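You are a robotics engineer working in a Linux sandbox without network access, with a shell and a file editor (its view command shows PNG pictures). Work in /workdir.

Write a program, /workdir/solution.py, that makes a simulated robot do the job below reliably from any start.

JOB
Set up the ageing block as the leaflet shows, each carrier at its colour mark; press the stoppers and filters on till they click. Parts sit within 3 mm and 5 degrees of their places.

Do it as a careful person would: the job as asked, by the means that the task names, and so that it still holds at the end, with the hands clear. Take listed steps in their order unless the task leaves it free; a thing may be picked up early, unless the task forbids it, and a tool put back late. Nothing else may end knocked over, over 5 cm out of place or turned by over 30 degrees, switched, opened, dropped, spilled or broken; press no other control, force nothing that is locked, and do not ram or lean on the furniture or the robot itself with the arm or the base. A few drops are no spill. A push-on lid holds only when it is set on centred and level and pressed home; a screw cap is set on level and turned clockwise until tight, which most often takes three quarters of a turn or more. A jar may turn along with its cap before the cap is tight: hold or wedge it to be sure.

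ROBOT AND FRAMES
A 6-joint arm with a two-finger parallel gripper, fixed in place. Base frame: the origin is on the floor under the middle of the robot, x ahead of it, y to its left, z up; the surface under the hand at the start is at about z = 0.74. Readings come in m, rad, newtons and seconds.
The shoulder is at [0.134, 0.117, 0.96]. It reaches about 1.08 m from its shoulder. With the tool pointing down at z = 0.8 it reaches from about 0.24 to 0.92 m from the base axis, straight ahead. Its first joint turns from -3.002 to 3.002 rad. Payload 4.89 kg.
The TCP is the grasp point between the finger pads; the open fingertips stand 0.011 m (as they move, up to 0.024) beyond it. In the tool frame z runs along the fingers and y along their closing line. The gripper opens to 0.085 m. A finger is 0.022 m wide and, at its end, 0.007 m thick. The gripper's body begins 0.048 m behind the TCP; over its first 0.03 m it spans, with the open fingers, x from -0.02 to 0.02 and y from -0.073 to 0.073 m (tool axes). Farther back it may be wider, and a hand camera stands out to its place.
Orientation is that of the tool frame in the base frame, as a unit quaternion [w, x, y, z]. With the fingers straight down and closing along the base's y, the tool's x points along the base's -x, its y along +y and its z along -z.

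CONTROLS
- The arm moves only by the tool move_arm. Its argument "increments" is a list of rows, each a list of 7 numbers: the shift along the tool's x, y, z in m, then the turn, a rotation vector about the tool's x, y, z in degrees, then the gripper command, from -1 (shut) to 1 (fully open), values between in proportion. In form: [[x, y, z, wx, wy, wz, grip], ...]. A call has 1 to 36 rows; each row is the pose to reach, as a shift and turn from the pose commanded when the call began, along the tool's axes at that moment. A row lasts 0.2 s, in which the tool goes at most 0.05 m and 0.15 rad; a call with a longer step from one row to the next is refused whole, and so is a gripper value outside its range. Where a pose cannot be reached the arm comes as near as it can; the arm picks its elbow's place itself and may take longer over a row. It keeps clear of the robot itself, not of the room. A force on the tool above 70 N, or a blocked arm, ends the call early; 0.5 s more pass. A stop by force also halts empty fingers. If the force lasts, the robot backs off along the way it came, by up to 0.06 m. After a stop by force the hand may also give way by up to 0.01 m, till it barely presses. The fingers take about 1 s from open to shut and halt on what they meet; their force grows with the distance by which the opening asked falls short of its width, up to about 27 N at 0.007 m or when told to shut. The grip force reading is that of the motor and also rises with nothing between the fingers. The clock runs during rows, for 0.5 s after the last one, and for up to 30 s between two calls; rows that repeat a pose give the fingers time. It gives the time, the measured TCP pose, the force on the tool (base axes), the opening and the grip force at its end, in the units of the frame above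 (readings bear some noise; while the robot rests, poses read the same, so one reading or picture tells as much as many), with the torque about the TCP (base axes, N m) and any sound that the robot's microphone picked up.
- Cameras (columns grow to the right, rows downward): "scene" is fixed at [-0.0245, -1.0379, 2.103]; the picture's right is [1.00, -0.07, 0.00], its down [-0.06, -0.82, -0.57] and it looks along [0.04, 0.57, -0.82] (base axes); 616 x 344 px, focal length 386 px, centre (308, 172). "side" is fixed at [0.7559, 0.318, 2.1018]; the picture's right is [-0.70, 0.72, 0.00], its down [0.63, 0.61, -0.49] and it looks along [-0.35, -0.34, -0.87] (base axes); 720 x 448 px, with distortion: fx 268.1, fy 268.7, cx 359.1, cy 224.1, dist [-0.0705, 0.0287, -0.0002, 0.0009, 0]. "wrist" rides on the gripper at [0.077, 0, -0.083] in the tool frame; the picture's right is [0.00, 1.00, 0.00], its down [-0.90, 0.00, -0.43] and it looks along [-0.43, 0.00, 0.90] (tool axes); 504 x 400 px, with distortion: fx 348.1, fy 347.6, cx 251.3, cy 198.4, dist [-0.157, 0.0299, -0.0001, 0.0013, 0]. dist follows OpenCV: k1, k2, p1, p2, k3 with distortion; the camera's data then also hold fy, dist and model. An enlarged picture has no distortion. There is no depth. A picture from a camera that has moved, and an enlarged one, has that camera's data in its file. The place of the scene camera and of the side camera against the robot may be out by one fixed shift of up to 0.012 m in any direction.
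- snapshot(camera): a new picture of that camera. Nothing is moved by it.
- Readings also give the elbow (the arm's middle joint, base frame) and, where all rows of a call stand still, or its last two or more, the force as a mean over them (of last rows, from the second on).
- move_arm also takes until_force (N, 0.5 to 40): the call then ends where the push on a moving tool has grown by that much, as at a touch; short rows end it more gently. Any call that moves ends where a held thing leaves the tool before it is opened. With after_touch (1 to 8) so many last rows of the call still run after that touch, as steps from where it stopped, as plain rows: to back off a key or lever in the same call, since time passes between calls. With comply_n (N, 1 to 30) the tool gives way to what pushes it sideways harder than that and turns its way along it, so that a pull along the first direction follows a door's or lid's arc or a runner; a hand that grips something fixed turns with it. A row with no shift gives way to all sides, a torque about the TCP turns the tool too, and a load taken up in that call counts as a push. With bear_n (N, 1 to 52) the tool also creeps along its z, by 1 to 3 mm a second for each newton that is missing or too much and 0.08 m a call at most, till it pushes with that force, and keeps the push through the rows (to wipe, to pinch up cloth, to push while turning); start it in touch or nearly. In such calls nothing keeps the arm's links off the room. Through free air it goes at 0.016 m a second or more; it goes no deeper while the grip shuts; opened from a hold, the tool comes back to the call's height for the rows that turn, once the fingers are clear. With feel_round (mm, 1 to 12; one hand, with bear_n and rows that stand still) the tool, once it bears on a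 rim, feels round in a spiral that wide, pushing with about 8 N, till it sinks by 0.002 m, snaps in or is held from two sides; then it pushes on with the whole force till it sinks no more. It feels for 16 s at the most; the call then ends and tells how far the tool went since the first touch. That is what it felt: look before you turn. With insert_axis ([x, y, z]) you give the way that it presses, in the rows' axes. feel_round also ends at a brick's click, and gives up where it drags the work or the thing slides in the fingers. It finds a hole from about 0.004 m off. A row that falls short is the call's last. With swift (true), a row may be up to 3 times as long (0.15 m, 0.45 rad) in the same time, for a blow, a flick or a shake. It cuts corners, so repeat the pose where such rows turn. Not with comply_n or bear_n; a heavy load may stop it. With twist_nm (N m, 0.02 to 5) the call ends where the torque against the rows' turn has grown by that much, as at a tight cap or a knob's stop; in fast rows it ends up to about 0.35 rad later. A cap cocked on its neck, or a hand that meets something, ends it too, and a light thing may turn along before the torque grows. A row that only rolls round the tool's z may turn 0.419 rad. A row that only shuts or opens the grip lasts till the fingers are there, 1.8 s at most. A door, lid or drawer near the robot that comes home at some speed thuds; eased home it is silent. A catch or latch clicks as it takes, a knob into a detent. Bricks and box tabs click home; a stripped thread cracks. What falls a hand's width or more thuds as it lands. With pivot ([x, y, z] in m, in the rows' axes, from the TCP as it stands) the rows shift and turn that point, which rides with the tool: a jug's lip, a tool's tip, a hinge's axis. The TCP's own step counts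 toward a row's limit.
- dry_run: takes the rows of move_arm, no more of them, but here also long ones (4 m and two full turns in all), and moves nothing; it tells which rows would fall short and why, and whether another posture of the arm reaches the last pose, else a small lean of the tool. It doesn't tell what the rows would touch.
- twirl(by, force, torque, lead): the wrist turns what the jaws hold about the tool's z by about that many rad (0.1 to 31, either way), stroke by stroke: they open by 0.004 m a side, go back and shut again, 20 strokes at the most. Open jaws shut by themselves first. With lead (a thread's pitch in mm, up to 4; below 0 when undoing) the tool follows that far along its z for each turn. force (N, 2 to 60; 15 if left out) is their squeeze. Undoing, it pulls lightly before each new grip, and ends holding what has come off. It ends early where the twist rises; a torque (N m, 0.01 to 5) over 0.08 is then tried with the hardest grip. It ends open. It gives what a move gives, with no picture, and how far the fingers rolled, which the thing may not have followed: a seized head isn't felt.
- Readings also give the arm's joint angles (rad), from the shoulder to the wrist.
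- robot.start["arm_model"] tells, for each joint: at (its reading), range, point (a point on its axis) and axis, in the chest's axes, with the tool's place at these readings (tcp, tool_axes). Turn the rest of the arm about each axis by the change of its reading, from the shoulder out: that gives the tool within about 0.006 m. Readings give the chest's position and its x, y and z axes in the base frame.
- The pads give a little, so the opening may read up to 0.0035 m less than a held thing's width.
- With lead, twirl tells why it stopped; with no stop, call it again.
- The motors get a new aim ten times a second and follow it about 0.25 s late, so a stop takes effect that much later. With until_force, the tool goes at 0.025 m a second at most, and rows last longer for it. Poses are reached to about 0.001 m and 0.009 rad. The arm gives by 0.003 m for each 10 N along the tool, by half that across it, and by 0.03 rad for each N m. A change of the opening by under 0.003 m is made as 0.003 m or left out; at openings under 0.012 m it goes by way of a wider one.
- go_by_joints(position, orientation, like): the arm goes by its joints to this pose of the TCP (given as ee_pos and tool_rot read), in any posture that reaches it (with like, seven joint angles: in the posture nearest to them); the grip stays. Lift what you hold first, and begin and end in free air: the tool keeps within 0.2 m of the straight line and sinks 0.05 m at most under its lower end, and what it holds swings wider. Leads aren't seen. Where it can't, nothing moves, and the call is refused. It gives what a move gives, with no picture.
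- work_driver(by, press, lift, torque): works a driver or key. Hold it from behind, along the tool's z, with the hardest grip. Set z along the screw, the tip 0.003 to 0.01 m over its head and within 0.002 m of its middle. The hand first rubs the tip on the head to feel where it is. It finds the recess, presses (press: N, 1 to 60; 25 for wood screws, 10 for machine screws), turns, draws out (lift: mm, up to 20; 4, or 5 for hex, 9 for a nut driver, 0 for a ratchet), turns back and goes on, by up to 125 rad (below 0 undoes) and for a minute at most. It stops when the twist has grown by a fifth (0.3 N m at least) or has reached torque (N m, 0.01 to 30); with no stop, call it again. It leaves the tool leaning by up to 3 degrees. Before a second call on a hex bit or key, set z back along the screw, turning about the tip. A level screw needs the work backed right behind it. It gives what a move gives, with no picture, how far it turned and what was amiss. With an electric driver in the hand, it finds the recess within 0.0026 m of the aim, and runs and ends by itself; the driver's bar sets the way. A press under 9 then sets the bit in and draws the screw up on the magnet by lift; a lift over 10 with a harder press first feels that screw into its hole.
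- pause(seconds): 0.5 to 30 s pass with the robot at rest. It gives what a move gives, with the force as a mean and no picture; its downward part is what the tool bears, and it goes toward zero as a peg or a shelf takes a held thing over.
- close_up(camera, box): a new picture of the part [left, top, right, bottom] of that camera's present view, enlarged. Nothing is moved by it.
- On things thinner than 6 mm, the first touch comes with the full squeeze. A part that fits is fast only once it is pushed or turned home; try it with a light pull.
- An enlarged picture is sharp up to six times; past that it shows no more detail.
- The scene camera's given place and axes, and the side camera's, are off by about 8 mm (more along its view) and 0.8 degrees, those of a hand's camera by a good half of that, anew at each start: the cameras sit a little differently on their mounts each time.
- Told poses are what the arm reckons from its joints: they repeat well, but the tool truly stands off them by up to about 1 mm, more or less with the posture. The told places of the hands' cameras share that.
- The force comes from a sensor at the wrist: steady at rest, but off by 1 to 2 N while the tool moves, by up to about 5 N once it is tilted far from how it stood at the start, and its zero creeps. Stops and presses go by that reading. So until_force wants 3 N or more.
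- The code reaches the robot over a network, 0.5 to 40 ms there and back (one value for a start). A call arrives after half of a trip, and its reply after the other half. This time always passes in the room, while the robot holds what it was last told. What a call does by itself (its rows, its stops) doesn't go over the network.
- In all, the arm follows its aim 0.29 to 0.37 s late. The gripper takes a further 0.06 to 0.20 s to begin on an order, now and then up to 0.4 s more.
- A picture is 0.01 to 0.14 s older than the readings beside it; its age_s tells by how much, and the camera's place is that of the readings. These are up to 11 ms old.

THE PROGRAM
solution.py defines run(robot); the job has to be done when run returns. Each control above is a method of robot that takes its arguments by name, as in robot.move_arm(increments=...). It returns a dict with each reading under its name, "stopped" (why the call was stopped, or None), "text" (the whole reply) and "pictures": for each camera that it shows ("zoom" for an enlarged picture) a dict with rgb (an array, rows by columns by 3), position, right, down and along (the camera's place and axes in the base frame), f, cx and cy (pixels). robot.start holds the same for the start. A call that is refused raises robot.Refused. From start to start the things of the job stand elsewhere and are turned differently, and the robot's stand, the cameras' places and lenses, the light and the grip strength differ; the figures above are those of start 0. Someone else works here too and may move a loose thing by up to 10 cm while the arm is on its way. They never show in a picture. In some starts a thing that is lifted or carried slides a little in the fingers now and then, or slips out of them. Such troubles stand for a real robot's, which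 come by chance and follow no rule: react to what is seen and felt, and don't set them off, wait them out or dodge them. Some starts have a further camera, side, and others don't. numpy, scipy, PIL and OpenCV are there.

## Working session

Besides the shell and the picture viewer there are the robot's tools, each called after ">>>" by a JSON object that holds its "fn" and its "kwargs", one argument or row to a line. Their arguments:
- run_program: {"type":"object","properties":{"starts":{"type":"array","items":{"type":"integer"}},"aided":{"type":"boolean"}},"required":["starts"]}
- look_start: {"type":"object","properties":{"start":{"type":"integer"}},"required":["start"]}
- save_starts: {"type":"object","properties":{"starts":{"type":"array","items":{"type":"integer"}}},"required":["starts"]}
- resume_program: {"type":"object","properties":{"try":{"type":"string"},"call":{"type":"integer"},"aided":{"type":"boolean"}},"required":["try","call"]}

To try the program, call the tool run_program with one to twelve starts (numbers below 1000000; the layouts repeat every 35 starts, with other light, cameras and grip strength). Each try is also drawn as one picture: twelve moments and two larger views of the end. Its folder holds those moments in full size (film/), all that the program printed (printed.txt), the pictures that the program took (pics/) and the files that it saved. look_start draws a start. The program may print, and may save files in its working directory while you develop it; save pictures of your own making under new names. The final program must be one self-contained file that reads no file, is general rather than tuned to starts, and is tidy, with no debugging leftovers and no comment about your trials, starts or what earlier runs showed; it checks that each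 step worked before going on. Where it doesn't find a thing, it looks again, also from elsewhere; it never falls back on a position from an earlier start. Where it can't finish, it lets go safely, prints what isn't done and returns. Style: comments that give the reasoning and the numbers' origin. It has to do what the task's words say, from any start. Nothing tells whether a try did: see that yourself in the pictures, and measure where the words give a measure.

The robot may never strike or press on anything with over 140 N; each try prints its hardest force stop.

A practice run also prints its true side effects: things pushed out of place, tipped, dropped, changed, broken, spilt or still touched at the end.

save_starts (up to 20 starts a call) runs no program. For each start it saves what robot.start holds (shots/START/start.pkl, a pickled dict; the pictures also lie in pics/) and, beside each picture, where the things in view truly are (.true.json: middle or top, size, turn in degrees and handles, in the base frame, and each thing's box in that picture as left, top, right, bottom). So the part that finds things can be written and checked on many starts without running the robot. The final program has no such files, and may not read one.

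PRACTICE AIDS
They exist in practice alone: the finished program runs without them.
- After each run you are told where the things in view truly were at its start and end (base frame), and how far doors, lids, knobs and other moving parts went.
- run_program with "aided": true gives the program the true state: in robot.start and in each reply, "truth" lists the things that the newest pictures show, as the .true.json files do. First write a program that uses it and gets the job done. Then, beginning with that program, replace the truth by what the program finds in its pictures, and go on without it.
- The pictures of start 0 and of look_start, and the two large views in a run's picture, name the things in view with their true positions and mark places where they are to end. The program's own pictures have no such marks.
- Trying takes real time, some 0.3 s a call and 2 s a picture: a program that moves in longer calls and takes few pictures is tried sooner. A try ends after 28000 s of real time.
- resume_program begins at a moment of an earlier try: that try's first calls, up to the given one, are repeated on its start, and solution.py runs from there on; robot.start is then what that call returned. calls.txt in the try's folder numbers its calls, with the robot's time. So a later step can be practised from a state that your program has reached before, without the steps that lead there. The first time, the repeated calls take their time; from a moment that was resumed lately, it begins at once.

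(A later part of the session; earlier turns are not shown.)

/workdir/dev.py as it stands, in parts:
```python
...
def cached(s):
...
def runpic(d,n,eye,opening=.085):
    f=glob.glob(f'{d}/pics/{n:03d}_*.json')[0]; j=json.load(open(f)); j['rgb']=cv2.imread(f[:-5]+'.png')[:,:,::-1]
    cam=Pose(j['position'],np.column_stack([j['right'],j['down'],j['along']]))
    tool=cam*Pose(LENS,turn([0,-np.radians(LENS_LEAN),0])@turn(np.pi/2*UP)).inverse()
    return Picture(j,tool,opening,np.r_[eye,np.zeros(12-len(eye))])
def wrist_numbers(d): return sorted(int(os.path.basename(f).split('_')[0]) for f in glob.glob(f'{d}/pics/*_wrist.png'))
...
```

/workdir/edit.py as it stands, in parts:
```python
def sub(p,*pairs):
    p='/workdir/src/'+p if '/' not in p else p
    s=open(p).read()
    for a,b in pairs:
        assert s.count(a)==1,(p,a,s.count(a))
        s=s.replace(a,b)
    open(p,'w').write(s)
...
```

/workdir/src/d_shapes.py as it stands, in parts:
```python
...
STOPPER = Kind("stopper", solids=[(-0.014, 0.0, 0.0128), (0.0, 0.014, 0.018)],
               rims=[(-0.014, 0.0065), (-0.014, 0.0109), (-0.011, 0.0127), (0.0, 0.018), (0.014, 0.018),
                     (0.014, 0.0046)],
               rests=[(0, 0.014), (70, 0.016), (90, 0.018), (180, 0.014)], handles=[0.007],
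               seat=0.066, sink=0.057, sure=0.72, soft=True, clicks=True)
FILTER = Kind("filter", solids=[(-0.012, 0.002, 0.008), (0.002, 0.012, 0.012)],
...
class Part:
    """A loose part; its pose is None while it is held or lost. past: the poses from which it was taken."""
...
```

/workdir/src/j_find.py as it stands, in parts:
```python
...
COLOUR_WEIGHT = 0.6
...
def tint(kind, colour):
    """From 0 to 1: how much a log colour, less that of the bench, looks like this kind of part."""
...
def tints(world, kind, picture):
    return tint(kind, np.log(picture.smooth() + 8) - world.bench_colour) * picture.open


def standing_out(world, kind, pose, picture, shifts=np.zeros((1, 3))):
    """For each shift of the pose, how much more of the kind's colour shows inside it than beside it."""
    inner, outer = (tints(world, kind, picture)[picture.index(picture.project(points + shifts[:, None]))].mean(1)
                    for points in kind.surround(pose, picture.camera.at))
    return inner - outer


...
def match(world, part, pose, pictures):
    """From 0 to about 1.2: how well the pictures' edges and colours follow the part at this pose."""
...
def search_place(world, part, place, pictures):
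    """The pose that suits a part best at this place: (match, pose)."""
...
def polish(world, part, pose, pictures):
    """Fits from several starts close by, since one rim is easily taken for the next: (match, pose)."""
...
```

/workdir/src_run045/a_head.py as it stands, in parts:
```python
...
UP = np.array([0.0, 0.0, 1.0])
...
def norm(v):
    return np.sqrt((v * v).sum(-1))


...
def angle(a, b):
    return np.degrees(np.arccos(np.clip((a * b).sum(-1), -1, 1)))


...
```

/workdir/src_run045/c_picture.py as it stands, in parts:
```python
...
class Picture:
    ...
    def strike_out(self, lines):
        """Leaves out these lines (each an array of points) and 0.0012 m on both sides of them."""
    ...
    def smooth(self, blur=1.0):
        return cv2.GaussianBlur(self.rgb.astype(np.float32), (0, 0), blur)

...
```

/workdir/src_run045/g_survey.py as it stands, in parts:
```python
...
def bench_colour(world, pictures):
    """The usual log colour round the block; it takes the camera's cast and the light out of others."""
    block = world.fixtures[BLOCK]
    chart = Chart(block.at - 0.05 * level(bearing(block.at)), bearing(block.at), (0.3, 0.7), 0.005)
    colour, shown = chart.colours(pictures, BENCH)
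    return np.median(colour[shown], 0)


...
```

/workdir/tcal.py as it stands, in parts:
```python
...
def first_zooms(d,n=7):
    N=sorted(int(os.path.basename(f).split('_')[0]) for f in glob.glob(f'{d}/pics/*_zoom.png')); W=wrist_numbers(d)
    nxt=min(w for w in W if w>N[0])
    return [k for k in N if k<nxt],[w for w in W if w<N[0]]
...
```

```bash
cd /workdir; cp -r src src_run047; python summ.py 047 | grep -v doubtful | cut -c1-170; for s in 3155 3171; do grep "filter" runs/047_start$s/log.txt | tail -17 | cut -c1-150; done
```

```text
== runs/047_start3155
  296 plan thermometer 6.854 False 4.554 14.89 7.572 
  322 set down thermometer [ 0.451 -0.559 0.551] stopped in row 7: the force on the tool changed by as much as was asked; the commanded pose now lies on
  363 held thermometer 0.953 [-0.289 1.039 -1.858] [-0.2 1.314 0.566] first 0.953 other 0.9508 [n005] 
  387 sits thermometer [0.915 0.914] [-0.843 -0.183 -0.438] 2.685 [n007] 
  1049 plan filter 9.891 False 12.51 44.88 45 
  1084 set down filter [-0.258 -0.024 2.454] stopped in row 4: the force on the tool changed by as much as was asked; the commanded pose now lies on the
  1128 held filter 0.9224 [-0.541 1.829 -0.872] [ 0.079 0.114 -0.071] first 0.9224 other 0.9367 [n078] 
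  twists 0.3 0.3 0.4 0.2 0.3 0.2 0.6 0.5 0.3 real 848 MB [331.0]
== runs/047_start3157
  257 inspect tube 0.3838 [ 0.793 -0.883 0.791] 40.1 0.06504 
  329 held thermometer 0.931 [-1.344 2.509 -1.474] [ 0.178 -0.04 -0.081] first 0.931 other 0.9421 [n003] 
  432 plan tube 7.562 False 7.041 8.222 16.73 
  465 set down tube [ 0.212 -0.43 1.336] stopped in row 5: the force on the tool changed by as much as was asked; the commanded pose now lies on the row
  514 held tube 0.8006 [-2.2 -1.449 -1.272] [-0.311 -0.821 0.031] first 0.8006 other 0.8011 [n015] 
  545 plan tube 8.919 False 8.953 21.08 22.5 
  577 set down tube [-0.004 -0.126 -0.786] stopped in row 7: the force on the tool changed by as much as was asked; the commanded pose now lies on the r
  625 held tube 0.7221 [-0.666 2.249 -0.494] [-0.067 0.198 0.101] first 0.7221 other 0.7243 [n022] 
  674 held carrier 0.8832 [ 1.22 -0.889 0.518] [-0.076 0.033 -0.282] first 0.8832 other 0.8745 [n027] 
  732 held carrier 0.8705 [ 0.998 -0.243 1.782] [-0.214 0.226 -0.65 ] first 0.8705 other 0.861 [n033] 
  twists 0.2 -0.4 0.1 0.3 -0.4 0.4 0.2 -0.4 0.2 real 926 MB [331.0]
== runs/047_start3158
  306 plan thermometer 5.308 True 2.95 25.06 60 
  353 sits thermometer [0.882 0.956] [-0.689 -0.384 -0.351] 3.014 [n005] 
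  845 held stopper 0.8809 [-1.104 -0.948 -1.44 ] [ 0.001 0.083 -0. ] first 0.8809 other 0.8951 [n055] 
  1020 held filter 0.8436 [-0.693 -1.01 -1.167] [0.021 2.682 0.058] first 0.8436 other 0.8493 [n074] 
  twists 0.1 0.4 0.3 0.1 1.1 -0.9 0.0 1.0 -1.0 real 772 MB [348.0]
== runs/047_start3171
  279 inspect tube 0.5317 [ 0.928 -0.674 0.78 ] 115.2 0.09642 
  287 inspect tube 0.1912 [ 0.973 -0.664 0.776] 64.43 0.1468 
  352 held thermometer 0.8038 [0.116 1.691 0.424] [-0.109 -0.319 0.034] first 0.8038 other 0.7778 [n003] 
  1049 plan filter 9.156 False 28.08 30.43 60 
  1065 taken filter 0.4227 [-0.628 -0.944 0.331] [-0.116 -0.001 0.083] [-0.001 0. ] [n074] 
  1080 set down filter [ 0.25 -0.343 1.976] stopped in row 5: the force on the tool changed by as much as was asked; the commanded pose now lies on the 
  twists 0.3 -0.2 0.1 -0.1 0.3 -0.4 -0.4 0.4 0.1 -0.5 real 849 MB [336.0]
== runs/047_start3184
  266 plan thermometer 6.781 False 4.254 7.918 1.5 
  276 nudge [ 0. -0. 0.004] 
  295 set down thermometer [ 0.403 0.156 -0.624] stopped in row 8: the force on the tool changed by as much as was asked; the commanded pose now lies on
  340 held thermometer 0.8584 [-0.973 -0.994 -1.117] [-0.215 0.373 0.222] first 0.8584 other 0.8719 [n005] 
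  365 sits thermometer [0.94 0.903] [-3.03 -0.085 -0.681] 2.486 [n007] 
  452 held tube 0.8151 [-3.195 -0.083 4.463] [ 0.233 2.188 -0.496] first 0.7772 other 0.8151 [n015] 
  940 held filter 0.8483 [ 0.269 -0.516 1.609] [-0.042 0.548 0.019] first 0.8483 other 0.8461 [n065] 
  1003 held filter 0.9713 [-1.42 -0.839 -2.438] [ 0.003 0.545 -0.005] first 0.9713 other 0.9713 [n071] 
  1038 plan filter 8.161 False 8.21 21.18 38.5 
  1068 set down filter [ 0.144 -0.202 0.776] stopped in row 6: the force on the tool changed by as much as was asked; the commanded pose now lies on the
  1111 held filter 0.9527 [-0.729 -1.075 -1.281] [-0.041 0.64 0.049] first 0.9527 other 0.9527 [n079] 
  twists -0.5 0.0 -0.4 -0.7 -0.0 0.2 -0.5 0.3 0.2 real 750 MB [331.0]
== runs/047_start3190
  306 plan thermometer 6.632 False 4.254 7.663 1.5 
  333 set down thermometer [0.02 0.259 0.781] stopped in row 6: the force on the tool changed by as much as was asked; the commanded pose now lies on th
  825 held stopper 0.9367 [ 1.858 -0.235 -1.518] [-0.088 2.676 0.197] first 0.9071 other 0.9367 [n052] 
  1047 plan filter 9.153 False 24.51 45.24 61 
  1080 set down filter [-0.119 0.101 2.609] stopped in row 5: the force on the tool changed by as much as was asked; the commanded pose now lies on the 
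  twists 0.1 -0.1 0.2 -0.2 -0.2 0.3 -0.2 -0.1 0.3 real 840 MB [334.0]
== runs/047_start3206
  199 inspect stopper 0.7166 [0.644 0.261 0.754] 0.365 0.002861 
  208 inspect stopper 0.7308 [0.644 0.261 0.754] 0.1749 0.0001543 
  216 inspect stopper 0.7152 [0.648 0.18 0.754] 0.07248 0.003137 
  225 inspect stopper 0.6903 [0.649 0.18 0.754] 0.1376 0.0002527 
  237 inspect stopper 0.7539 [0.648 0.18 0.754] 0.1443 0.0002942 
  246 inspect stopper 0.7283 [0.715 0.096 0.754] 0.06025 0.002808 
  356 held thermometer 0.8457 [0.341 2.319 3.335] [-0.07 -2.136 -0.041] first 0.8457 other 0.8514 [n003] 
  380 sits thermometer [0.872 0.972] [-1.508 -0.2 -0.537] 2.529 [n005] 
  684 held carrier 0.8103 [-0.21 -0.025 1.733] [-0.139 0.158 0.001] first 0.8103 other 0.7927 [n035] 
  726 inspect stopper 0.7365 [0.648 0.18 0.754] 0.1563 0.0001366 
  852 inspect stopper 0.7776 [0.714 0.096 0.754] 0.1537 0.0004833 
  1032 plan filter 8.991 False 28.08 30.24 60 
  1062 set down filter [ 0.001 -0.319 1.89 ] stopped in row 5: the force on the tool changed by as much as was asked; the commanded pose now lies on the
  1114 held filter 0.9001 [4.766 1.997 1.303] [-0.286 -2.8 -0.13 ] first 0.2869 other 0.9001 [n076] 
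  twists 0.3 1.0 -0.1 0.2 0.7 -0.1 0.2 -0.4 -0.0 real 845 MB [337.0]
1006 taken filter 0.7963 [-0.12   0.581 -0.008] [ 0.091 -0.012 -0.113] [0.007 0.   ] [n069]
1013 held filter 0.8143 [-0.131  0.141 -0.32 ] [ 0.057 -0.223  0.007] first 0.8143 other 0.823 [n070]
1035 sits filter [0.917 0.925] [0.942 0.706 0.154] 0.1153 [n072]
1049 inspect filter 1.291 [ 0.577 -0.471  0.753] 179.8 0.0001322 
1049 plan filter 9.891 False 12.51 44.88 45 
1064 hover filter [0.979] 0.00021 True [n074]
1069 grip filter 0.0157 0.016 12.51 43.2 [ 0.3 -1.2  2.8] 
1069 taken filter 0.897 [1.468 0.717 1.477] [-0.074  0.011 -0.071] [-0.013  0.   ] [n075]
1084 set down filter [-0.258 -0.024  2.454] stopped in row 4: the force on the tool changed by as much as was asked; the commanded pose now lies on th
1095 inspect filter 1.137 [0.654 0.23  0.761] 92.61 0.002494 
1102 inspect filter 1.224 [0.654 0.23  0.761] 91.89 0.0005243 
1102 plan filter 4.639 True 1.7 54.39 37.5 
1114 hover filter [0.822] 0.0003394 True [n076]
1118 grip filter 0.0234 0.024 1.7 43.7 [-2.2 -0.1  0.2] 
1118 taken filter 0.9284 [ 0.111 -0.849  0.146] [ 0.181 -0.002 -0.215] [0.006 0.   ] [n077]
1128 held filter 0.9224 [-0.541  1.829 -0.872] [ 0.079  0.114 -0.071] first 0.9224 other 0.9367 [n078]
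1151 sits filter [0.921 0.908] [-0.784 -0.141 -0.039] 0.2637 [n080]
1005 taken filter 0.6988 [0.209 0.567 0.009] [-0.123  0.01  -0.123] [-0.005  0.   ] [n068]
1012 held filter 0.7601 [-0.362 -0.488 -0.611] [ 0.064  0.03  -0.002] first 0.7601 other 0.7611 [n069]
1037 sits filter [0.839 0.885] [ 1.149 -0.309  0.322] 0.08355 [n071]
1049 inspect filter 1.323 [ 0.895 -0.298  0.753] 179.5 0.0005985 
1049 plan filter 9.156 False 28.08 30.43 60 
1060 hover filter [0.837] 0.00034 True [n073]
1065 grip filter 0.0148 0.016 28.08 35.9 [ 1.8 -2.3  2.1] 
1065 taken filter 0.4227 [-0.628 -0.944  0.331] [-0.116 -0.001  0.083] [-0.001  0.   ] [n074]
1080 set down filter [ 0.25  -0.343  1.976] stopped in row 5: the force on the tool changed by as much as was asked; the commanded pose now lies on th
1098 inspect filter 1.327 [ 0.718 -0.365  0.76 ] 93.05 0.003719 
1104 inspect filter 1.314 [ 0.718 -0.365  0.761] 91.91 0.0007509 
1104 plan filter 4.188 True 1.279 54.41 37.5 
1116 hover filter [0.737] 0.0002929 True [n075]
1121 grip filter 0.0235 0.024 1.279 35.9 [ 3.4 -0.1  1.3] 
1121 taken filter 0.7417 [ 0.061 -1.015  0.076] [ 0.128  0.003 -0.042] [0. 0.] [n076]
1130 held filter 0.8831 [0.098 0.175 0.126] [-0.005 -0.115  0.003] first 0.8831 other 0.8947 [n077]
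1148 sits filter [0.897 0.901] [ 0.516 -0.359  0.708] 0.3371 [n079]
```

View /workdir/runs/047_start3171/film.png

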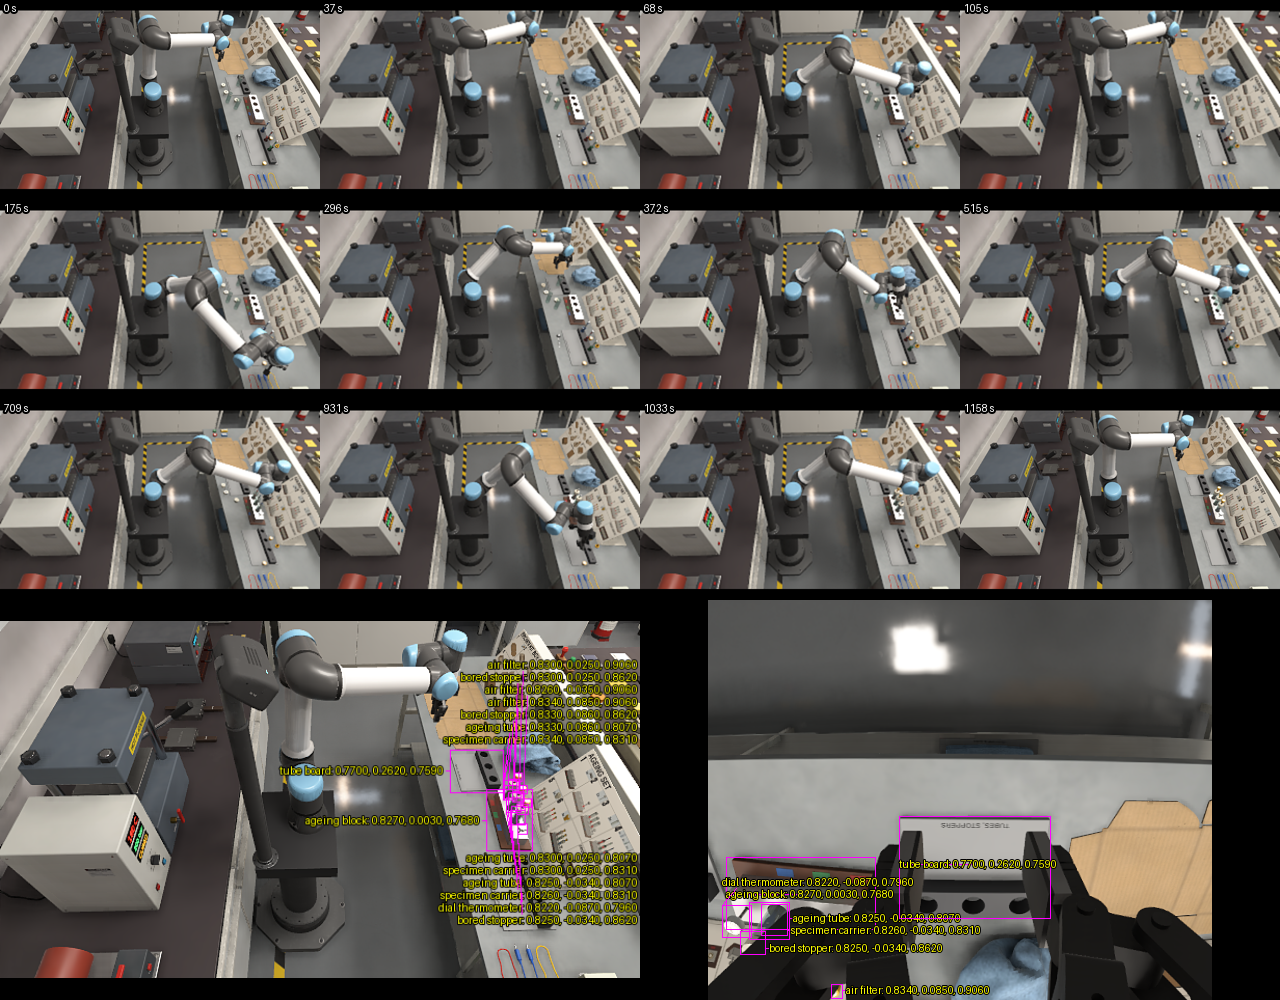

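```bash
cd /workdir; cat > scores.py <<'E'
import glob,re,collections,numpy as np,sys
for kind in "stopper filter tube carrier thermometer".split():
    rows=[]
    for f in sorted(glob.glob('runs/04[1-9]_*/log.txt')+glob.glob('runs/05*/log.txt')):
        L=open(f).read().split('\n'); good=[]; 
        for i,l in enumerate(L):
            w=l.split()
            if len(w)>3 and w[1]=='inspect' and w[2]==kind and i+1<len(L) and L[i+1].split()[1:2]==['plan']: good.append(float(w[3]))
        if good: rows.append((min(good),f.split('/')[1]))
    rows.sort(); print(kind,[(round(a,2),b[1:3]+'_'+b[9:]) for a,b in rows[:9]], 'median',np.median([a for a,_ in rows]), len(rows))
E
python scores.py; grep -E "stopper" runs/047_start3206/log.txt | head -24 | cut -c1-120; ls runs/047_start3206/pics | wc -l; cat show.py
```

```text
stopper [(0.73, '45_1110'), (0.74, '47_3206'), (0.77, '46_2125'), (0.82, '41_1060'), (0.85, '46_2110'), (0.9, '47_3155'), (0.9, '41_1056'), (0.92, '47_3158'), (0.95, '41_1058')] median 0.9738 31
filter [(1.06, '47_3206'), (1.06, '41_1071'), (1.07, '46_2114'), (1.07, '46_2121'), (1.09, '45_1104'), (1.12, '41_1056'), (1.12, '45_1083'), (1.13, '47_3155'), (1.13, '47_3171')] median 1.143 31
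tube [(0.79, '46_2106'), (0.8, '41_1060'), (0.84, '47_3157'), (0.87, '46_2110'), (0.88, '41_1056'), (0.89, '46_2114'), (0.9, '47_3171'), (0.9, '45_1083'), (0.92, '45_1080')] median 0.972 31
carrier [(0.8, '41_1061'), (0.82, '41_1062'), (0.83, '45_1078'), (0.83, '46_2107'), (0.84, '41_1060'), (0.84, '45_1104'), (0.85, '46_2121'), (0.85, '41_1071'), (0.86, '47_3206')] median 0.8679 31
thermometer [(0.48, '47_3184'), (0.48, '41_1059'), (0.49, '45_1080'), (0.49, '47_3155'), (0.5, '47_3158'), (0.5, '45_1084'), (0.51, '41_1058'), (0.51, '47_3157'), (0.52, '46_2105')] median 0.543 31
180 doubtful stopper 0.7412 [0.645 0.261 0.753] 
199 inspect stopper 0.7166 [0.644 0.261 0.754] 0.365 0.002861 
208 inspect stopper 0.7308 [0.644 0.261 0.754] 0.1749 0.0001543 
208 doubtful stopper 0.7411 [0.65  0.18  0.754] 
216 inspect stopper 0.7152 [0.648 0.18  0.754] 0.07248 0.003137 
225 inspect stopper 0.6903 [0.649 0.18  0.754] 0.1376 0.0002527 
237 inspect stopper 0.7539 [0.648 0.18  0.754] 0.1443 0.0002942 
237 doubtful stopper 0.741 [0.65  0.18  0.754] 
237 doubtful stopper 0.7403 [0.645 0.261 0.753] 
237 doubtful stopper 0.6925 [0.716 0.096 0.753] 
246 inspect stopper 0.7283 [0.715 0.096 0.754] 0.06025 0.002808 
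726 inspect stopper 0.7365 [0.648 0.18  0.754] 0.1563 0.0001366 
726 plan stopper 0.06199 True 0 0.1563 4.436e-06 
731 hover stopper [0.94] 6.735e-05 True [n039]
735 grip stopper 0.0333 0.036 0 7.5 [-0.3  0.   0.7] 
735 taken stopper 0.9423 [0.824 1.543 0.015] [0.15  0.005 0.064] [0.002 0.017] [n040]
742 held stopper 0.8915 [-0.021 -0.075 -0.313] [-0.01   0.308  0.003] first 0.8915 other 0.8918 [n041]
751 held stopper 0.8554 [0.043 0.21  0.175] [ 0.003  0.08  -0.   ] first 0.8554 other 0.8552 [n043]
777 sits stopper [0.929 0.906] [-0.637 -0.265 -0.568] 0.7813 [n044]
789 inspect stopper 0.7917 [0.643 0.261 0.754] 0.06651 0.0003405 
789 plan stopper 0.09608 True 0 0.06651 4.436e-06 
795 hover stopper [0.963] 0.0001546 True [n046]
800 grip stopper 0.0327 0.036 0 5.8 [ 0.4 -0.9  1. ] 
800 taken stopper 0.9096 [0.435 1.154 0.002] [-0.056  0.001 -0.003] [0.004 0.032] [n047]
402
import sys,cv2,numpy as np,glob
# show.py run(s) n n n ... ; run as 013_4 ; [-s scale] [-c cols]
a=sys.argv[1:]; sc=1.0; cols=4; ims=[]; d=None
while a:
    x=a.pop(0)
    if x=='-s': sc=float(a.pop(0))
    elif x=='-c': cols=int(a.pop(0))
    elif '_' in x: r,s=x.split('_'); d=f'runs/{int(r):03d}_start{s}'
    else:
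        im=cv2.imread(f'{d}/n{int(x):03d}.jpg'); cv2.putText(im,d[5:],(3,390),0,.5,(0,255,255)); ims.append(cv2.resize(im,None,fx=sc,fy=sc,interpolation=cv2.INTER_CUBIC if sc>1 else cv2.INTER_AREA))
h,w=ims[0].shape[:2]; cols=min(cols,len(ims)); M=np.zeros(((len(ims)+cols-1)//cols*h,cols*w,3),np.uint8)
for k,i in enumerate(ims): M[k//cols*h:k//cols*h+h,k%cols*w:k%cols*w+w]=i[:h,:w]
cv2.imwrite('pics/m.png',M)
```

```bash
cd /workdir; ls runs/047_start3206/pics | sed -n '1,140p' | tr '\n' ' '; echo; grep -n "" runs/047_start3206/calls.txt | sed -n '60,125p' | cut -c1-110; for r in 45_1110 46_2125; do d=runs/0${r%_*}_start${r#*_}; grep -E "inspect stopper" $d/log.txt | cut -c1-100; echo; done
```

```text
000_scene.json 000_scene.png 000_side.json 000_side.png 000_wrist.json 000_wrist.png 002_wrist.json 002_wrist.png 005_wrist.json 005_wrist.png 007_wrist.json 007_wrist.png 010_wrist.json 010_wrist.png 012_wrist.json 012_wrist.png 014_wrist.json 014_wrist.png 017_wrist.json 017_wrist.png 019_wrist.json 019_wrist.png 021_wrist.json 021_wrist.png 024_wrist.json 024_wrist.png 026_wrist.json 026_wrist.png 028_wrist.json 028_wrist.png 031_wrist.json 031_wrist.png 033_wrist.json 033_wrist.png 035_wrist.json 035_wrist.png 037_wrist.json 037_wrist.png 040_wrist.json 040_wrist.png 042_wrist.json 042_wrist.png 045_zoom.json 045_zoom.png 047_zoom.json 047_zoom.png 049_zoom.json 049_zoom.png 052_zoom.json 052_zoom.png 054_zoom.json 054_zoom.png 056_zoom.json 056_zoom.png 059_zoom.json 059_zoom.png 061_zoom.json 061_zoom.png 063_zoom.json 063_zoom.png 066_zoom.json 066_zoom.png 070_wrist.json 070_wrist.png 072_wrist.json 072_wrist.png 074_wrist.json 074_wrist.png 077_wrist.json 077_wrist.png 079_wrist.json 079_wrist.png 081_wrist.json 081_wrist.png 084_wrist.json 084_wrist.png 086_wrist.json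 086_wrist.png 088_wrist.json 088_wrist.png 091_wrist.json 091_wrist.png 093_wrist.json 093_wrist.png 095_wrist.json 095_wrist.png 097_wrist.json 097_wrist.png 100_wrist.json 100_wrist.png 102_wrist.json 102_wrist.png 104_wrist.json 104_wrist.png 107_zoom.json 107_zoom.png 109_zoom.json 109_zoom.png 112_zoom.json 112_zoom.png 114_zoom.json 114_zoom.png 117_zoom.json 117_zoom.png 119_zoom.json 119_zoom.png 122_zoom.json 122_zoom.png 124_zoom.json 124_zoom.png 127_zoom.json 127_zoom.png 130_zoom.json 130_zoom.png 133_zoom.json 133_zoom.png 136_zoom.json 136_zoom.png 139_zoom.json 139_zoom.png 141_zoom.json 141_zoom.png 143_zoom.json 143_zoom.png 146_zoom.json 146_zoom.png 148_zoom.json 148_zoom.png 150_zoom.json 150_zoom.png 153_zoom.json 153_zoom.png 155_zoom.json 155_zoom.png 157_zoom.json 157_zoom.png 161_zoom.json 161_zoom.png 163_zoom.json 163_zoom.png 
60:60 77.6 s move_arm
61:61 77.6 s snapshot
62:62 79.5 s move_arm
63:63 79.5 s snapshot
64:64 81.3 s move_arm
65:65 81.3 s snapshot
66:66 83.2 s move_arm
67:67 83.2 s snapshot
68:68 85.0 s move_arm
69:69 85.1 s snapshot
70:70 86.9 s move_arm
71:71 86.9 s snapshot
72:72 88.8 s move_arm
73:73 88.8 s snapshot
74:74 90.7 s move_arm
75:75 90.7 s snapshot
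76:76 92.9 s move_arm
77:77 92.9 s snapshot
78:78 94.6 s move_arm
79:79 94.6 s snapshot
80:80 96.2 s move_arm
81:81 96.3 s snapshot
82:82 97.9 s move_arm
83:83 97.9 s snapshot
84:84 99.6 s move_arm
85:85 99.6 s snapshot
86:86 101.2 s move_arm
87:87 101.2 s snapshot
88:88 102.9 s move_arm
89:89 102.9 s snapshot
90:90 118.7 s move_arm
91:91 118.7 s close_up
92:92 122.2 s move_arm
93:93 122.2 s close_up
94:94 127.0 s move_arm
95:95 127.0 s close_up
96:96 130.4 s move_arm
97:97 130.5 s close_up
98:98 135.0 s move_arm
99:99 135.0 s close_up
100:100 138.5 s move_arm
101:101 138.5 s close_up
102:102 145.1 s move_arm
103:103 145.1 s close_up
104:104 150.8 s move_arm
105:105 150.8 s close_up
106:106 159.0 s move_arm
107:107 159.0 s close_up
108:108 165.1 s move_arm
109:109 166.9 s move_arm
110:110 166.9 s close_up
111:111 172.1 s move_arm
112:112 172.2 s close_up
113:113 178.2 s move_arm
114:114 180.3 s move_arm
115:115 180.3 s close_up
116:116 194.3 s move_arm
117:117 194.4 s close_up
118:118 199.1 s move_arm
119:119 199.1 s close_up
120:120 203.1 s move_arm
121:121 203.1 s close_up
122:122 207.8 s move_arm
123:123 207.8 s close_up
124:124 211.2 s move_arm
125:125 211.2 s close_up
198 inspect stopper 1.009 [ 0.657 -0.16   0.754] 0.2434 0.0004454 
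209 inspect stopper 1.011 [0.641 0.029 0.754] 0.1427 0.0005613 
221 inspect stopper 0.6482 [0.874 0.142 0.756] 70.57 0.001117 
229 inspect stopper 0.565 [0.874 0.142 0.755] 70.35 0.0003981 
241 inspect stopper 0.9181 [0.874 0.142 0.756] 70.1 0.000392 
828 inspect stopper 0.9728 [ 0.657 -0.16   0.754] 0.1836 0.0002412 
895 inspect stopper 0.9855 [0.641 0.029 0.754] 0.2263 0.0002282 
960 inspect stopper 0.7315 [0.874 0.142 0.756] 70.93 0.0003005 
1000 inspect stopper 0.885 [ 0.694 -0.023  0.756] 70.37 0.002802 
1007 inspect stopper 0.9024 [ 0.694 -0.023  0.756] 70.3 0.0001427 

201 inspect stopper 1.058 [ 0.657 -0.159  0.754] 0.08997 0.0009387 
212 inspect stopper 0.9767 [0.641 0.03  0.754] 0.2266 0.000647 
224 inspect stopper 0.8589 [0.874 0.142 0.756] 70.17 0.0008999 
872 inspect stopper 1.015 [ 0.657 -0.16   0.754] 0.325 0.0003393 
940 inspect stopper 1.033 [0.641 0.03  0.754] 0.1481 0.0003328 
1001 inspect stopper 0.7734 [0.874 0.142 0.756] 70.21 0.0001652 
1040 inspect stopper 0.9713 [ 0.692 -0.021  0.756] 70.27 0.003354 
1046 inspect stopper 0.9985 [ 0.692 -0.021  0.756] 70.42 0.0005595 
```

```bash
cd /workdir; python - <<'E'
import cv2,numpy as np,glob
d='runs/047_start3206/pics/'
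fs=sorted(glob.glob(d+'*_zoom.png'))
i=[k for k,f in enumerate(fs) if '/139_' in f][0]
ims=[]
for f in fs[i-2:i+10]:
    im=cv2.imread(f); cv2.putText(im,f[-12:],(3,16),0,.6,(0,0,255)); ims.append(cv2.resize(im,None,fx=.7,fy=.7,interpolation=cv2.INTER_AREA))
h,w=ims[0].shape[:2]; M=np.zeros((3*h,4*w,3),np.uint8)
for k,im in enumerate(ims): M[k//4*h:k//4*h+im.shape[0],k%4*w:k%4*w+im.shape[1]]=im[:h,:w]
cv2.imwrite('pics/m.png',M)
E
grep -n "def bench_colour" -A14 src/*.py; sed -n 70,90p dev.py
```

```text
src/g_survey.py:98:def bench_colour(world, pictures):
src/g_survey.py-99-    """The usual log colour round the block; it takes the camera's cast and the light out of others."""
src/g_survey.py-100-    block = world.fixtures[BLOCK]
src/g_survey.py-101-    chart = Chart(block.at - 0.05 * level(bearing(block.at)), bearing(block.at), (0.3, 0.7), 0.005)
src/g_survey.py-102-    colour, shown = chart.colours(pictures, BENCH)
src/g_survey.py-103-    return np.median(colour[shown], 0)
src/g_survey.py-104-
src/g_survey.py-105-
src/g_survey.py-106-def find_boards(world, pictures):
src/g_survey.py-107-    """Adds the two boards to the world, by the holes in their racks."""
src/g_survey.py-108-    chart = bench_chart(world)
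src/g_survey.py-109-    for board in (TUBE_BOARD, CARRIER_BOARD):
src/g_survey.py-110-        pose, _ = scan_fixture(board, chart, pictures, np.radians(np.arange(0, 360, 3)))
src/g_survey.py-111-        pose, shares = fit_fixture(board, pose, pictures)
src/g_survey.py-112-        # A rack looks much the same when turned round; the edge of its board tells the front.
def runpic(d,n,eye,opening=.085):
    f=glob.glob(f'{d}/pics/{n:03d}_*.json')[0]; j=json.load(open(f)); j['rgb']=cv2.imread(f[:-5]+'.png')[:,:,::-1]
    cam=Pose(j['position'],np.column_stack([j['right'],j['down'],j['along']]))
    tool=cam*Pose(LENS,turn([0,-np.radians(LENS_LEAN),0])@turn(np.pi/2*UP)).inverse()
    return Picture(j,tool,opening,np.r_[eye,np.zeros(12-len(eye))])
def wrist_numbers(d): return sorted(int(os.path.basename(f).split('_')[0]) for f in glob.glob(f'{d}/pics/*_wrist.png'))
import re
class Held:
    def __init__(s,r):
        s.pose=Pose(*r['tool']); s.hold=Pose(*r['hold']); s.opening=r['opening']; s.held=Part({k.name:k for k in NAMES.values()}[r['kind']]); s.grip=Grip(s.hold,r['width'],0)
def pairs(runs):
    "(dir, taken pkl, [held pkls])"
    for d in sorted(d for r in runs for d in glob.glob(f'/workdir/runs/{r:03d}_start*')):
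        cur=None
        for l in open(d+'/log.txt'):
            m=re.search(r'^\d+ (taken|held) .*\[n(\d+)\]',l)
            if m and os.path.exists(f'{d}/n{m[2]}.pkl'):
                r=pickle.load(open(f'{d}/n{m[2]}.pkl','rb')); r['n']=int(m[2])
                if m[1]=='taken': cur=r
                elif cur: yield d.split('/')[-1],cur,r; cur=None
```

View /workdir/pics/m.png

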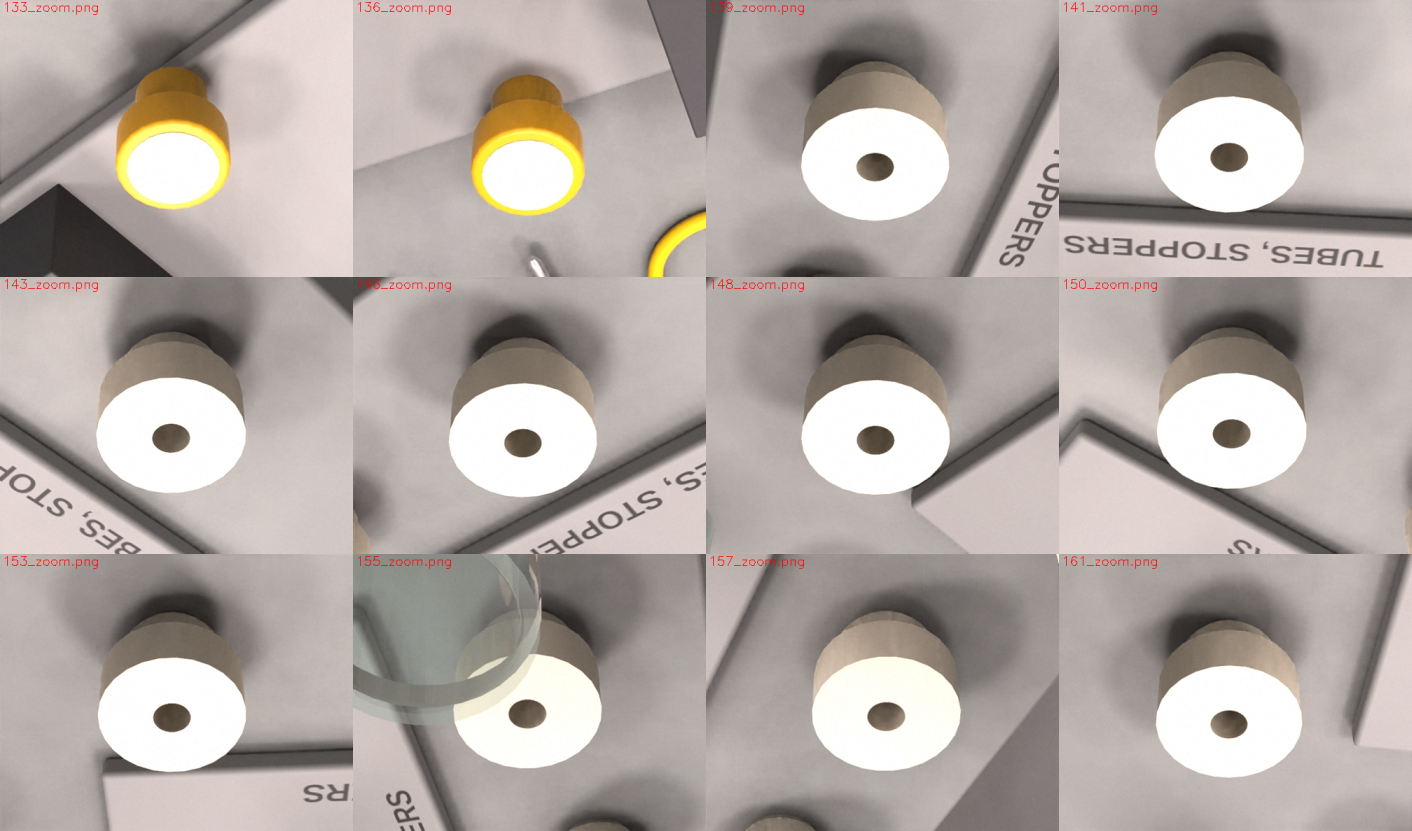

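```bash
cd /workdir; cat > falsepos.py <<'E'
import glob,re,numpy as np
for kind in "stopper filter tube carrier thermometer".split():
    false=[];true=[]
    for f in sorted(glob.glob('runs/03[4-9]_*/log.txt')+glob.glob('runs/04*/log.txt')+glob.glob('runs/05*/log.txt')):
        L=open(f).read().split('\n'); rows=[]
        for i,l in enumerate(L):
            m=re.match(r'\d+ inspect %s (\S+) \[(.*?)\] (\S+)'%kind,l)
            if m: rows.append((float(m[1]),np.array(m[2].split(),float),float(m[3]),L[i+1].split()[1:2]==['plan'],l.split()[0]))
        real=[r[1] for r in rows if r[3]]
        for s,p,t,_,tm in rows:
            (true if any(np.linalg.norm(p-q)<0.012 for q in real) else false).append((round(s,2),f.split('/')[1][1:3]+'_'+f.split('/')[1][9:],tm,round(t)))
    print(kind,len(true),len(false),'\n  low true',sorted(true)[:14],'\n  high false',sorted(false)[::-1][:20])
E
python falsepos.py; python - <<'E'
from dev import *
d='runs/047_start3206'
l=[l for l in open(d+'/log.txt') if 'calibration' in l][0]; print(l)
eye=np.array(re.search(r'\[(.*?)\]',l)[1].split(),float)/1000
print(eye)
im=cv2.imread(d+'/pics/141_zoom.png')[:,:,::-1].astype(float)
print(im[200,200],im[125,240],im[60,60],im[250,450])
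E
grep -n "note(\"calibration" src/*.py
```

```text
stopper 540 206 
  low true [(0.02, '45_1084', '751', 69), (0.03, '45_1080', '971', 70), (0.03, '45_1083', '820', 69), (0.04, '39_59', '854', 68), (0.05, '36_53', '703', 63), (0.06, '36_38', '804', 3), (0.56, '45_1110', '229', 70), (0.61, '35_95', '186', 70), (0.63, '34_60', '187', 70), (0.65, '45_1110', '221', 71), (0.67, '41_1060', '186', 70), (0.69, '47_3206', '225', 0), (0.71, '34_60', '180', 70), (0.71, '35_95', '180', 70)] 
  high false [(0.99, '40_1059', '186', 0), (0.98, '40_1064', '193', 0), (0.97, '34_49', '170', 0), (0.88, '35_84', '180', 0), (0.86, '46_2114', '223', 1), (0.57, '36_48', '2217', 72), (0.53, '36_48', '3753', 73), (0.52, '36_48', '3749', 70), (0.52, '36_48', '3746', 74), (0.52, '36_48', '3406', 70), (0.51, '36_48', '1299', 78), (0.5, '36_48', '2700', 73), (0.49, '36_48', '4413', 69), (0.49, '36_48', '3410', 93), (0.47, '36_48', '3485', 100), (0.47, '36_48', '2221', 87), (0.46, '36_48', '3156', 87), (0.46, '36_48', '1546', 87), (0.45, '36_48', '4214', 95), (0.45, '36_48', '1875', 82)]
filter 625 8 
  low true [(0.01, '40_1064', '942', 72), (0.02, '38_50', '956', 78), (0.02, '38_71', '937', 74), (0.02, '45_1110', '1227', 90), (0.03, '40_1059', '1137', 75), (0.92, '41_1071', '158', 2), (0.97, '38_71', '176', 0), (0.99, '41_1062', '178', 0), (1.0, '36_48', '3559', 0), (1.01, '36_38', '974', 0), (1.02, '40_1053', '172', 1), (1.03, '35_77', '161', 1), (1.03, '36_38', '172', 0), (1.04, '35_84', '152', 1)] 
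  high false [(1.21, '40_1059', '1189', 0), (1.19, '36_48', '162', 1), (0.23, '34_42', '1039', 63), (0.19, '34_65', '1048', 95), (0.09, '40_1075', '1033', 73), (0.09, '39_66', '903', 88), (0.03, '40_1052', '874', 72), (0.03, '35_47', '959', 8)]
tube 546 8 
  low true [(0.76, '34_42', '239', 89), (0.78, '34_42', '397', 90), (0.78, '36_48', '214', 1), (0.79, '34_42', '264', 90), (0.79, '46_2106', '383', 0), (0.8, '36_48', '824', 0), (0.8, '39_66', '389', 1), (0.8, '41_1060', '331', 1), (0.8, '47_3171', '300', 0), (0.81, '41_1056', '259', 0), (0.82, '36_41', '322', 0), (0.83, '34_42', '502', 91), (0.84, '36_48', '775', 0), (0.84, '38_48', '480', 0)] 
  high false [(0.53, '47_3171', '279', 115), (0.41, '34_42', '228', 40), (0.39, '46_2107', '274', 41), (0.38, '47_3157', '257', 40), (0.36, '34_42', '250', 50), (0.31, '39_52', '264', 51), (0.26, '36_77', '253', 44), (0.19, '47_3171', '287', 64)]
carrier 490 31 
  low true [(0.78, '39_58', '142', 0), (0.79, '35_77', '110', 0), (0.79, '38_71', '129', 0), (0.79, '39_58', '565', 0), (0.8, '38_50', '588', 0), (0.8, '41_1061', '548', 0), (0.81, '35_89', '115', 0), (0.81, '39_55', '126', 0), (0.82, '34_49', '108', 0), (0.82, '34_65', '120', 0), (0.82, '35_77', '689', 0), (0.82, '35_77', '743', 0), (0.82, '35_89', '311', 0), (0.82, '36_48', '1005', 0)] 
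  high false [(0.99, '41_1059', '366', 0), (0.96, '45_1094', '136', 0), (0.95, '46_2125', '141', 0), (0.94, '41_1059', '126', 0), (0.94, '40_1059', '125', 0), (0.94, '35_79', '129', 0), (0.93, '45_1110', '146', 0), (0.93, '41_1069', '134', 0), (0.93, '34_60', '116', 0), (0.93, '34_44', '108', 0), (0.92, '41_1059', '116', 0), (0.91, '40_1075', '125', 0), (0.91, '35_89', '133', 0), (0.91, '34_54', '137', 0), (0.9, '35_95', '112', 0), (0.89, '45_1094', '124', 0), (0.88, '45_1104', '146', 0), (0.87, '40_1059', '115', 0), (0.87, '35_114', '104', 0), (0.85, '45_1094', '145', 0)]
thermometer 250 4 
  low true [(0.37, '36_48', '277', 73), (0.4, '35_77', '279', 85), (0.4, '38_50', '277', 80), (0.44, '38_48', '288', 75), (0.44, '38_48', '370', 76), (0.44, '38_48', '377', 75), (0.45, '36_48', '285', 72), (0.45, '45_1110', '405', 81), (0.46, '36_48', '270', 75), (0.46, '36_48', '598', 80), (0.46, '47_3184', '258', 85), (0.47, '39_59', '256', 80), (0.47, '45_1080', '307', 78), (0.48, '36_41', '260', 79)] 
  high false [(0.22, '38_70', '337', 88), (0.21, '38_70', '272', 84), (0.2, '36_48', '709', 83), (0.16, '38_70', '255', 77)]
69 calibration [ -1.675  -0.583   9.625  -4.422 -15.916   4.317   0.      0.224   1.275   2.019  -0.506   0.   ] [0.979 0.995 0.996 0.997 0.997 0.986 0.996 0.997 0.996 0.997] 

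[-0.0017 -0.0006  0.0096 -0.0044 -0.0159  0.0043  0.      0.0002  0.0013  0.002  -0.0005  0.    ]
[255. 255. 255.] [123. 112. 101.] [195. 187. 183.] [212. 202. 197.]
src/g_survey.py:191:    note("calibration", (rough + fine)[6:] * 1000, shares)
```

```bash
cd /workdir; cat > stopscore.py <<'E'
from dev import *
def setup(d,layout):
    l=[l for l in open(d+'/log.txt') if 'calibration' in l][0]
    eye=np.array(re.search(r'\[(.*?)\]',l)[1].split(),float)/1000
    w,cloud=cached(layout); w.parts=[]
    ns=wrist_numbers(d); ns=[n for n in ns if n<110][-16:]
    w.bench_colour=bench_colour(w,[runpic(d,n,eye) for n in ns])
    return w,eye
def zooms(d):
    T=[float(l.split()[1]) for l in open(d+'/calls.txt') if 'close_up' in l]
    N=sorted(int(os.path.basename(f).split('_')[0]) for f in glob.glob(f'{d}/pics/*_zoom.png'))
    return np.array(T),np.array(N)
def run_one(d,layout,kind,maxn=7):
    w,eye=setup(d,layout); T,N=zooms(d); out=[]
    for l in open(d+'/log.txt'):
        m=re.match(r'(\d+) inspect %s (\S+) \[(.*?)\] (\S+)'%kind.name,l)
        if not m or len(out)>=maxn: continue
        k=np.argmin(abs(T-float(m[1]))); P=[w.strike_out(runpic(d,n,eye)) for n in N[k-1:k+1]]
        at=np.array(m[3].split(),float); part=Part(kind)
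        sc,pose=search_place(w,part,at*(1,1,0),P)
        if pose is None: continue
        sc,pose=polish(w,part,pose,P)
        col=np.mean([standing_out(w,kind,pose,p) for p in P])
        out.append(f"{float(m[2]):.2f}->{sc:.2f}(e{sc-COLOUR_WEIGHT*col:.2f} c{col:.2f} t{angle(pose.axis,UP):.0f})")
    print(d[5:],*out,flush=True)
if __name__=='__main__':
    for a in sys.argv[1:]:
        r,s=a.split('_'); run_one(f'runs/{int(r):03d}_start{s}',int(s)%35,STOPPER)
E
ls runs | tr '\n' ' ' | cut -c1-100; du -sh runs; df -h /workdir | tail -1; python stopscore.py 47_3206 47_3155 47_3158 & python stopscore.py 45_1110 46_2125 46_2110; wait
```

```text
003_start0 004_start0 005_start0 006_start0 006_start3 006_start7 006_start8 007_start0 008_start0 0
13G	runs
/dev/vda        252G   15G   68G  18% /
047_start3206 0.72->0.73(e0.64 c0.14 t0) 0.73->0.74(e0.67 c0.11 t0) 0.72->0.72(e0.65 c0.11 t0) 0.69->0.69(e0.59 c0.16 t0) 0.75->0.76(e0.63 c0.23 t0) 0.73->0.74(e0.59 c0.24 t0) 0.74->0.74(e0.67 c0.13 t0)
045_start1110 1.01->1.01(e0.62 c0.65 t0) 1.01->1.01(e0.63 c0.63 t0) 0.65->0.69(e0.48 c0.35 t70) 0.56->0.62(e0.47 c0.25 t70) 0.92->0.92(e0.58 c0.57 t70) 0.97->0.98(e0.60 c0.63 t0) 0.99->0.99(e0.61 c0.63 t0)
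047_start3155 0.93->0.93(e0.61 c0.54 t0) 0.93->0.90(e0.60 c0.51 t0) 0.91->0.88(e0.60 c0.47 t0) 0.93->0.93(e0.60 c0.55 t0) 0.91->0.89(e0.60 c0.47 t0) 0.90->0.87(e0.60 c0.46 t0)
046_start2125 1.06->1.05(e0.67 c0.64 t0) 0.98->0.98(e0.65 c0.55 t0) 0.86->0.86(e0.59 c0.46 t70) 1.01->1.02(e0.65 c0.61 t0) 1.03->1.03(e0.68 c0.59 t0) 0.77->0.84(e0.58 c0.42 t70) 0.97->0.99(e0.58 c0.68 t70)
047_start3158 0.99->1.00(e0.63 c0.62 t0) 0.96->0.97(e0.63 c0.57 t0) 0.90->0.90(e0.54 c0.61 t90) 0.99->0.99(e0.62 c0.62 t0) 1.01->1.01(e0.63 c0.64 t0) 0.92->0.92(e0.56 c0.60 t90)
046_start2110 1.00->1.00(e0.63 c0.61 t0) 1.00->1.00(e0.62 c0.62 t0) 0.76->0.76(e0.53 c0.38 t70) 0.95->0.95(e0.63 c0.54 t0) 1.01->1.01(e0.64 c0.62 t0) 0.85->0.85(e0.54 c0.52 t71) 0.85->0.86(e0.55 c0.51 t70)
```

```bash
cd /workdir; cat > /tmp/e.py <<'E'
import sys; sys.path.insert(0,'/workdir')
from edit import *
sub('j_find.py',('''    return tint(kind, np.log(picture.smooth() + 8) - world.bench_colour) * picture.open
''','''    # Strong light burns a stopper out to pure white.
    burnt = (picture.smooth().min(-1) > 245) & (kind is STOPPER)
    return np.maximum(tint(kind, np.log(picture.smooth() + 8) - world.bench_colour), burnt) * picture.open
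'''))
sub('d_shapes.py',("sure=0.72, soft=True","sure=0.68, soft=True"))
E
python /tmp/e.py; grep -n "def smooth" -A6 src/c_picture.py; python stopscore.py 47_3206 47_3155 47_3158 & python stopscore.py 45_1110 46_2125 46_2110; wait
```

```text
67:    def smooth(self, blur=1.0):
68-        return cv2.GaussianBlur(self.rgb.astype(np.float32), (0, 0), blur)
69-
70-    def colours(self, points):
71-        """The colours at those of the points that the picture shows."""
72-        index = self.index(self.project(points))
73-        return self.smooth()[index][self.open[index]]
047_start3206 0.72->1.03(e0.64 c0.65 t0) 0.73->1.00(e0.67 c0.55 t0) 0.72->0.98(e0.65 c0.55 t0) 0.69->0.85(e0.59 c0.44 t0) 0.75->0.98(e0.63 c0.58 t0) 0.73->0.90(e0.59 c0.50 t0) 0.74->1.02(e0.67 c0.60 t0)
045_start1110 1.01->1.01(e0.62 c0.65 t0) 1.01->1.01(e0.63 c0.63 t0) 0.65->0.69(e0.48 c0.35 t70) 0.56->0.62(e0.47 c0.25 t70) 0.92->0.92(e0.58 c0.57 t70) 0.97->0.98(e0.60 c0.63 t0) 0.99->0.99(e0.61 c0.63 t0)
047_start3155 0.93->0.93(e0.61 c0.54 t0) 0.93->0.90(e0.60 c0.51 t0) 0.91->0.88(e0.60 c0.47 t0) 0.93->0.93(e0.60 c0.55 t0) 0.91->0.89(e0.60 c0.47 t0) 0.90->0.87(e0.60 c0.46 t0)
046_start2125 1.06->1.05(e0.67 c0.64 t0) 0.98->0.98(e0.65 c0.55 t0) 0.86->0.86(e0.59 c0.46 t70) 1.01->1.02(e0.65 c0.61 t0) 1.03->1.03(e0.68 c0.59 t0) 0.77->0.84(e0.58 c0.42 t70) 0.97->0.99(e0.58 c0.68 t70)
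047_start3158 0.99->1.00(e0.63 c0.62 t0) 0.96->0.97(e0.63 c0.57 t0) 0.90->0.90(e0.54 c0.61 t90) 0.99->0.99(e0.62 c0.62 t0) 1.01->1.01(e0.63 c0.64 t0) 0.92->0.92(e0.56 c0.60 t90)
046_start2110 1.00->1.00(e0.63 c0.61 t0) 1.00->1.00(e0.62 c0.62 t0) 0.76->0.76(e0.53 c0.38 t70) 0.95->0.95(e0.63 c0.54 t0) 1.01->1.01(e0.64 c0.62 t0) 0.85->0.85(e0.54 c0.52 t71) 0.85->0.86(e0.55 c0.51 t70)
```

```bash
cd /workdir; python - <<'E'
import glob,cv2,numpy as np,os
rows=[]
for d in sorted(glob.glob('runs/03[4-9]_*')+glob.glob('runs/04*')):
    fs=sorted(glob.glob(d+'/pics/0[7-9]*_wrist.png'))[:8]
    if not fs: continue
    m=np.median(np.vstack([cv2.imread(f)[100:250:4,100:400:4].reshape(-1,3) for f in fs]),0)
    rows.append((m.mean(),m[2]-m[0],d[5:]))
rows.sort(); print([(int(a),int(b),c) for a,b,c in rows[:6]]); print([(int(a),int(b),c) for a,b,c in rows[-6:]]); print(len(rows))
rows.sort(key=lambda r:r[1]); print([(int(a),int(b),c) for a,b,c in rows[:6]]); print([(int(a),int(b),c) for a,b,c in rows[-6:]])
E
```

```text
[(93, -9, '035_start114'), (101, -6, '034_start44'), (108, 8, '040_start1057'), (109, 4, '041_start1060'), (109, -9, '039_start57'), (112, 10, '034_start54')]
[(158, 7, '040_start1064'), (163, 10, '035_start46'), (164, -3, '035_start84'), (167, -2, '039_start52'), (173, 7, '040_start1052'), (173, 32, '047_start3206')]
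79
[(139, -19, '038_start50'), (136, -17, '040_start1077'), (132, -15, '036_start43'), (142, -15, '035_start95'), (131, -11, '038_start53'), (113, -10, '039_start55')]
[(149, 18, '045_start1110'), (145, 19, '038_start74'), (124, 25, '045_start1078'), (140, 26, '040_start1055'), (173, 32, '047_start3206'), (129, 36, '038_start51')]
```

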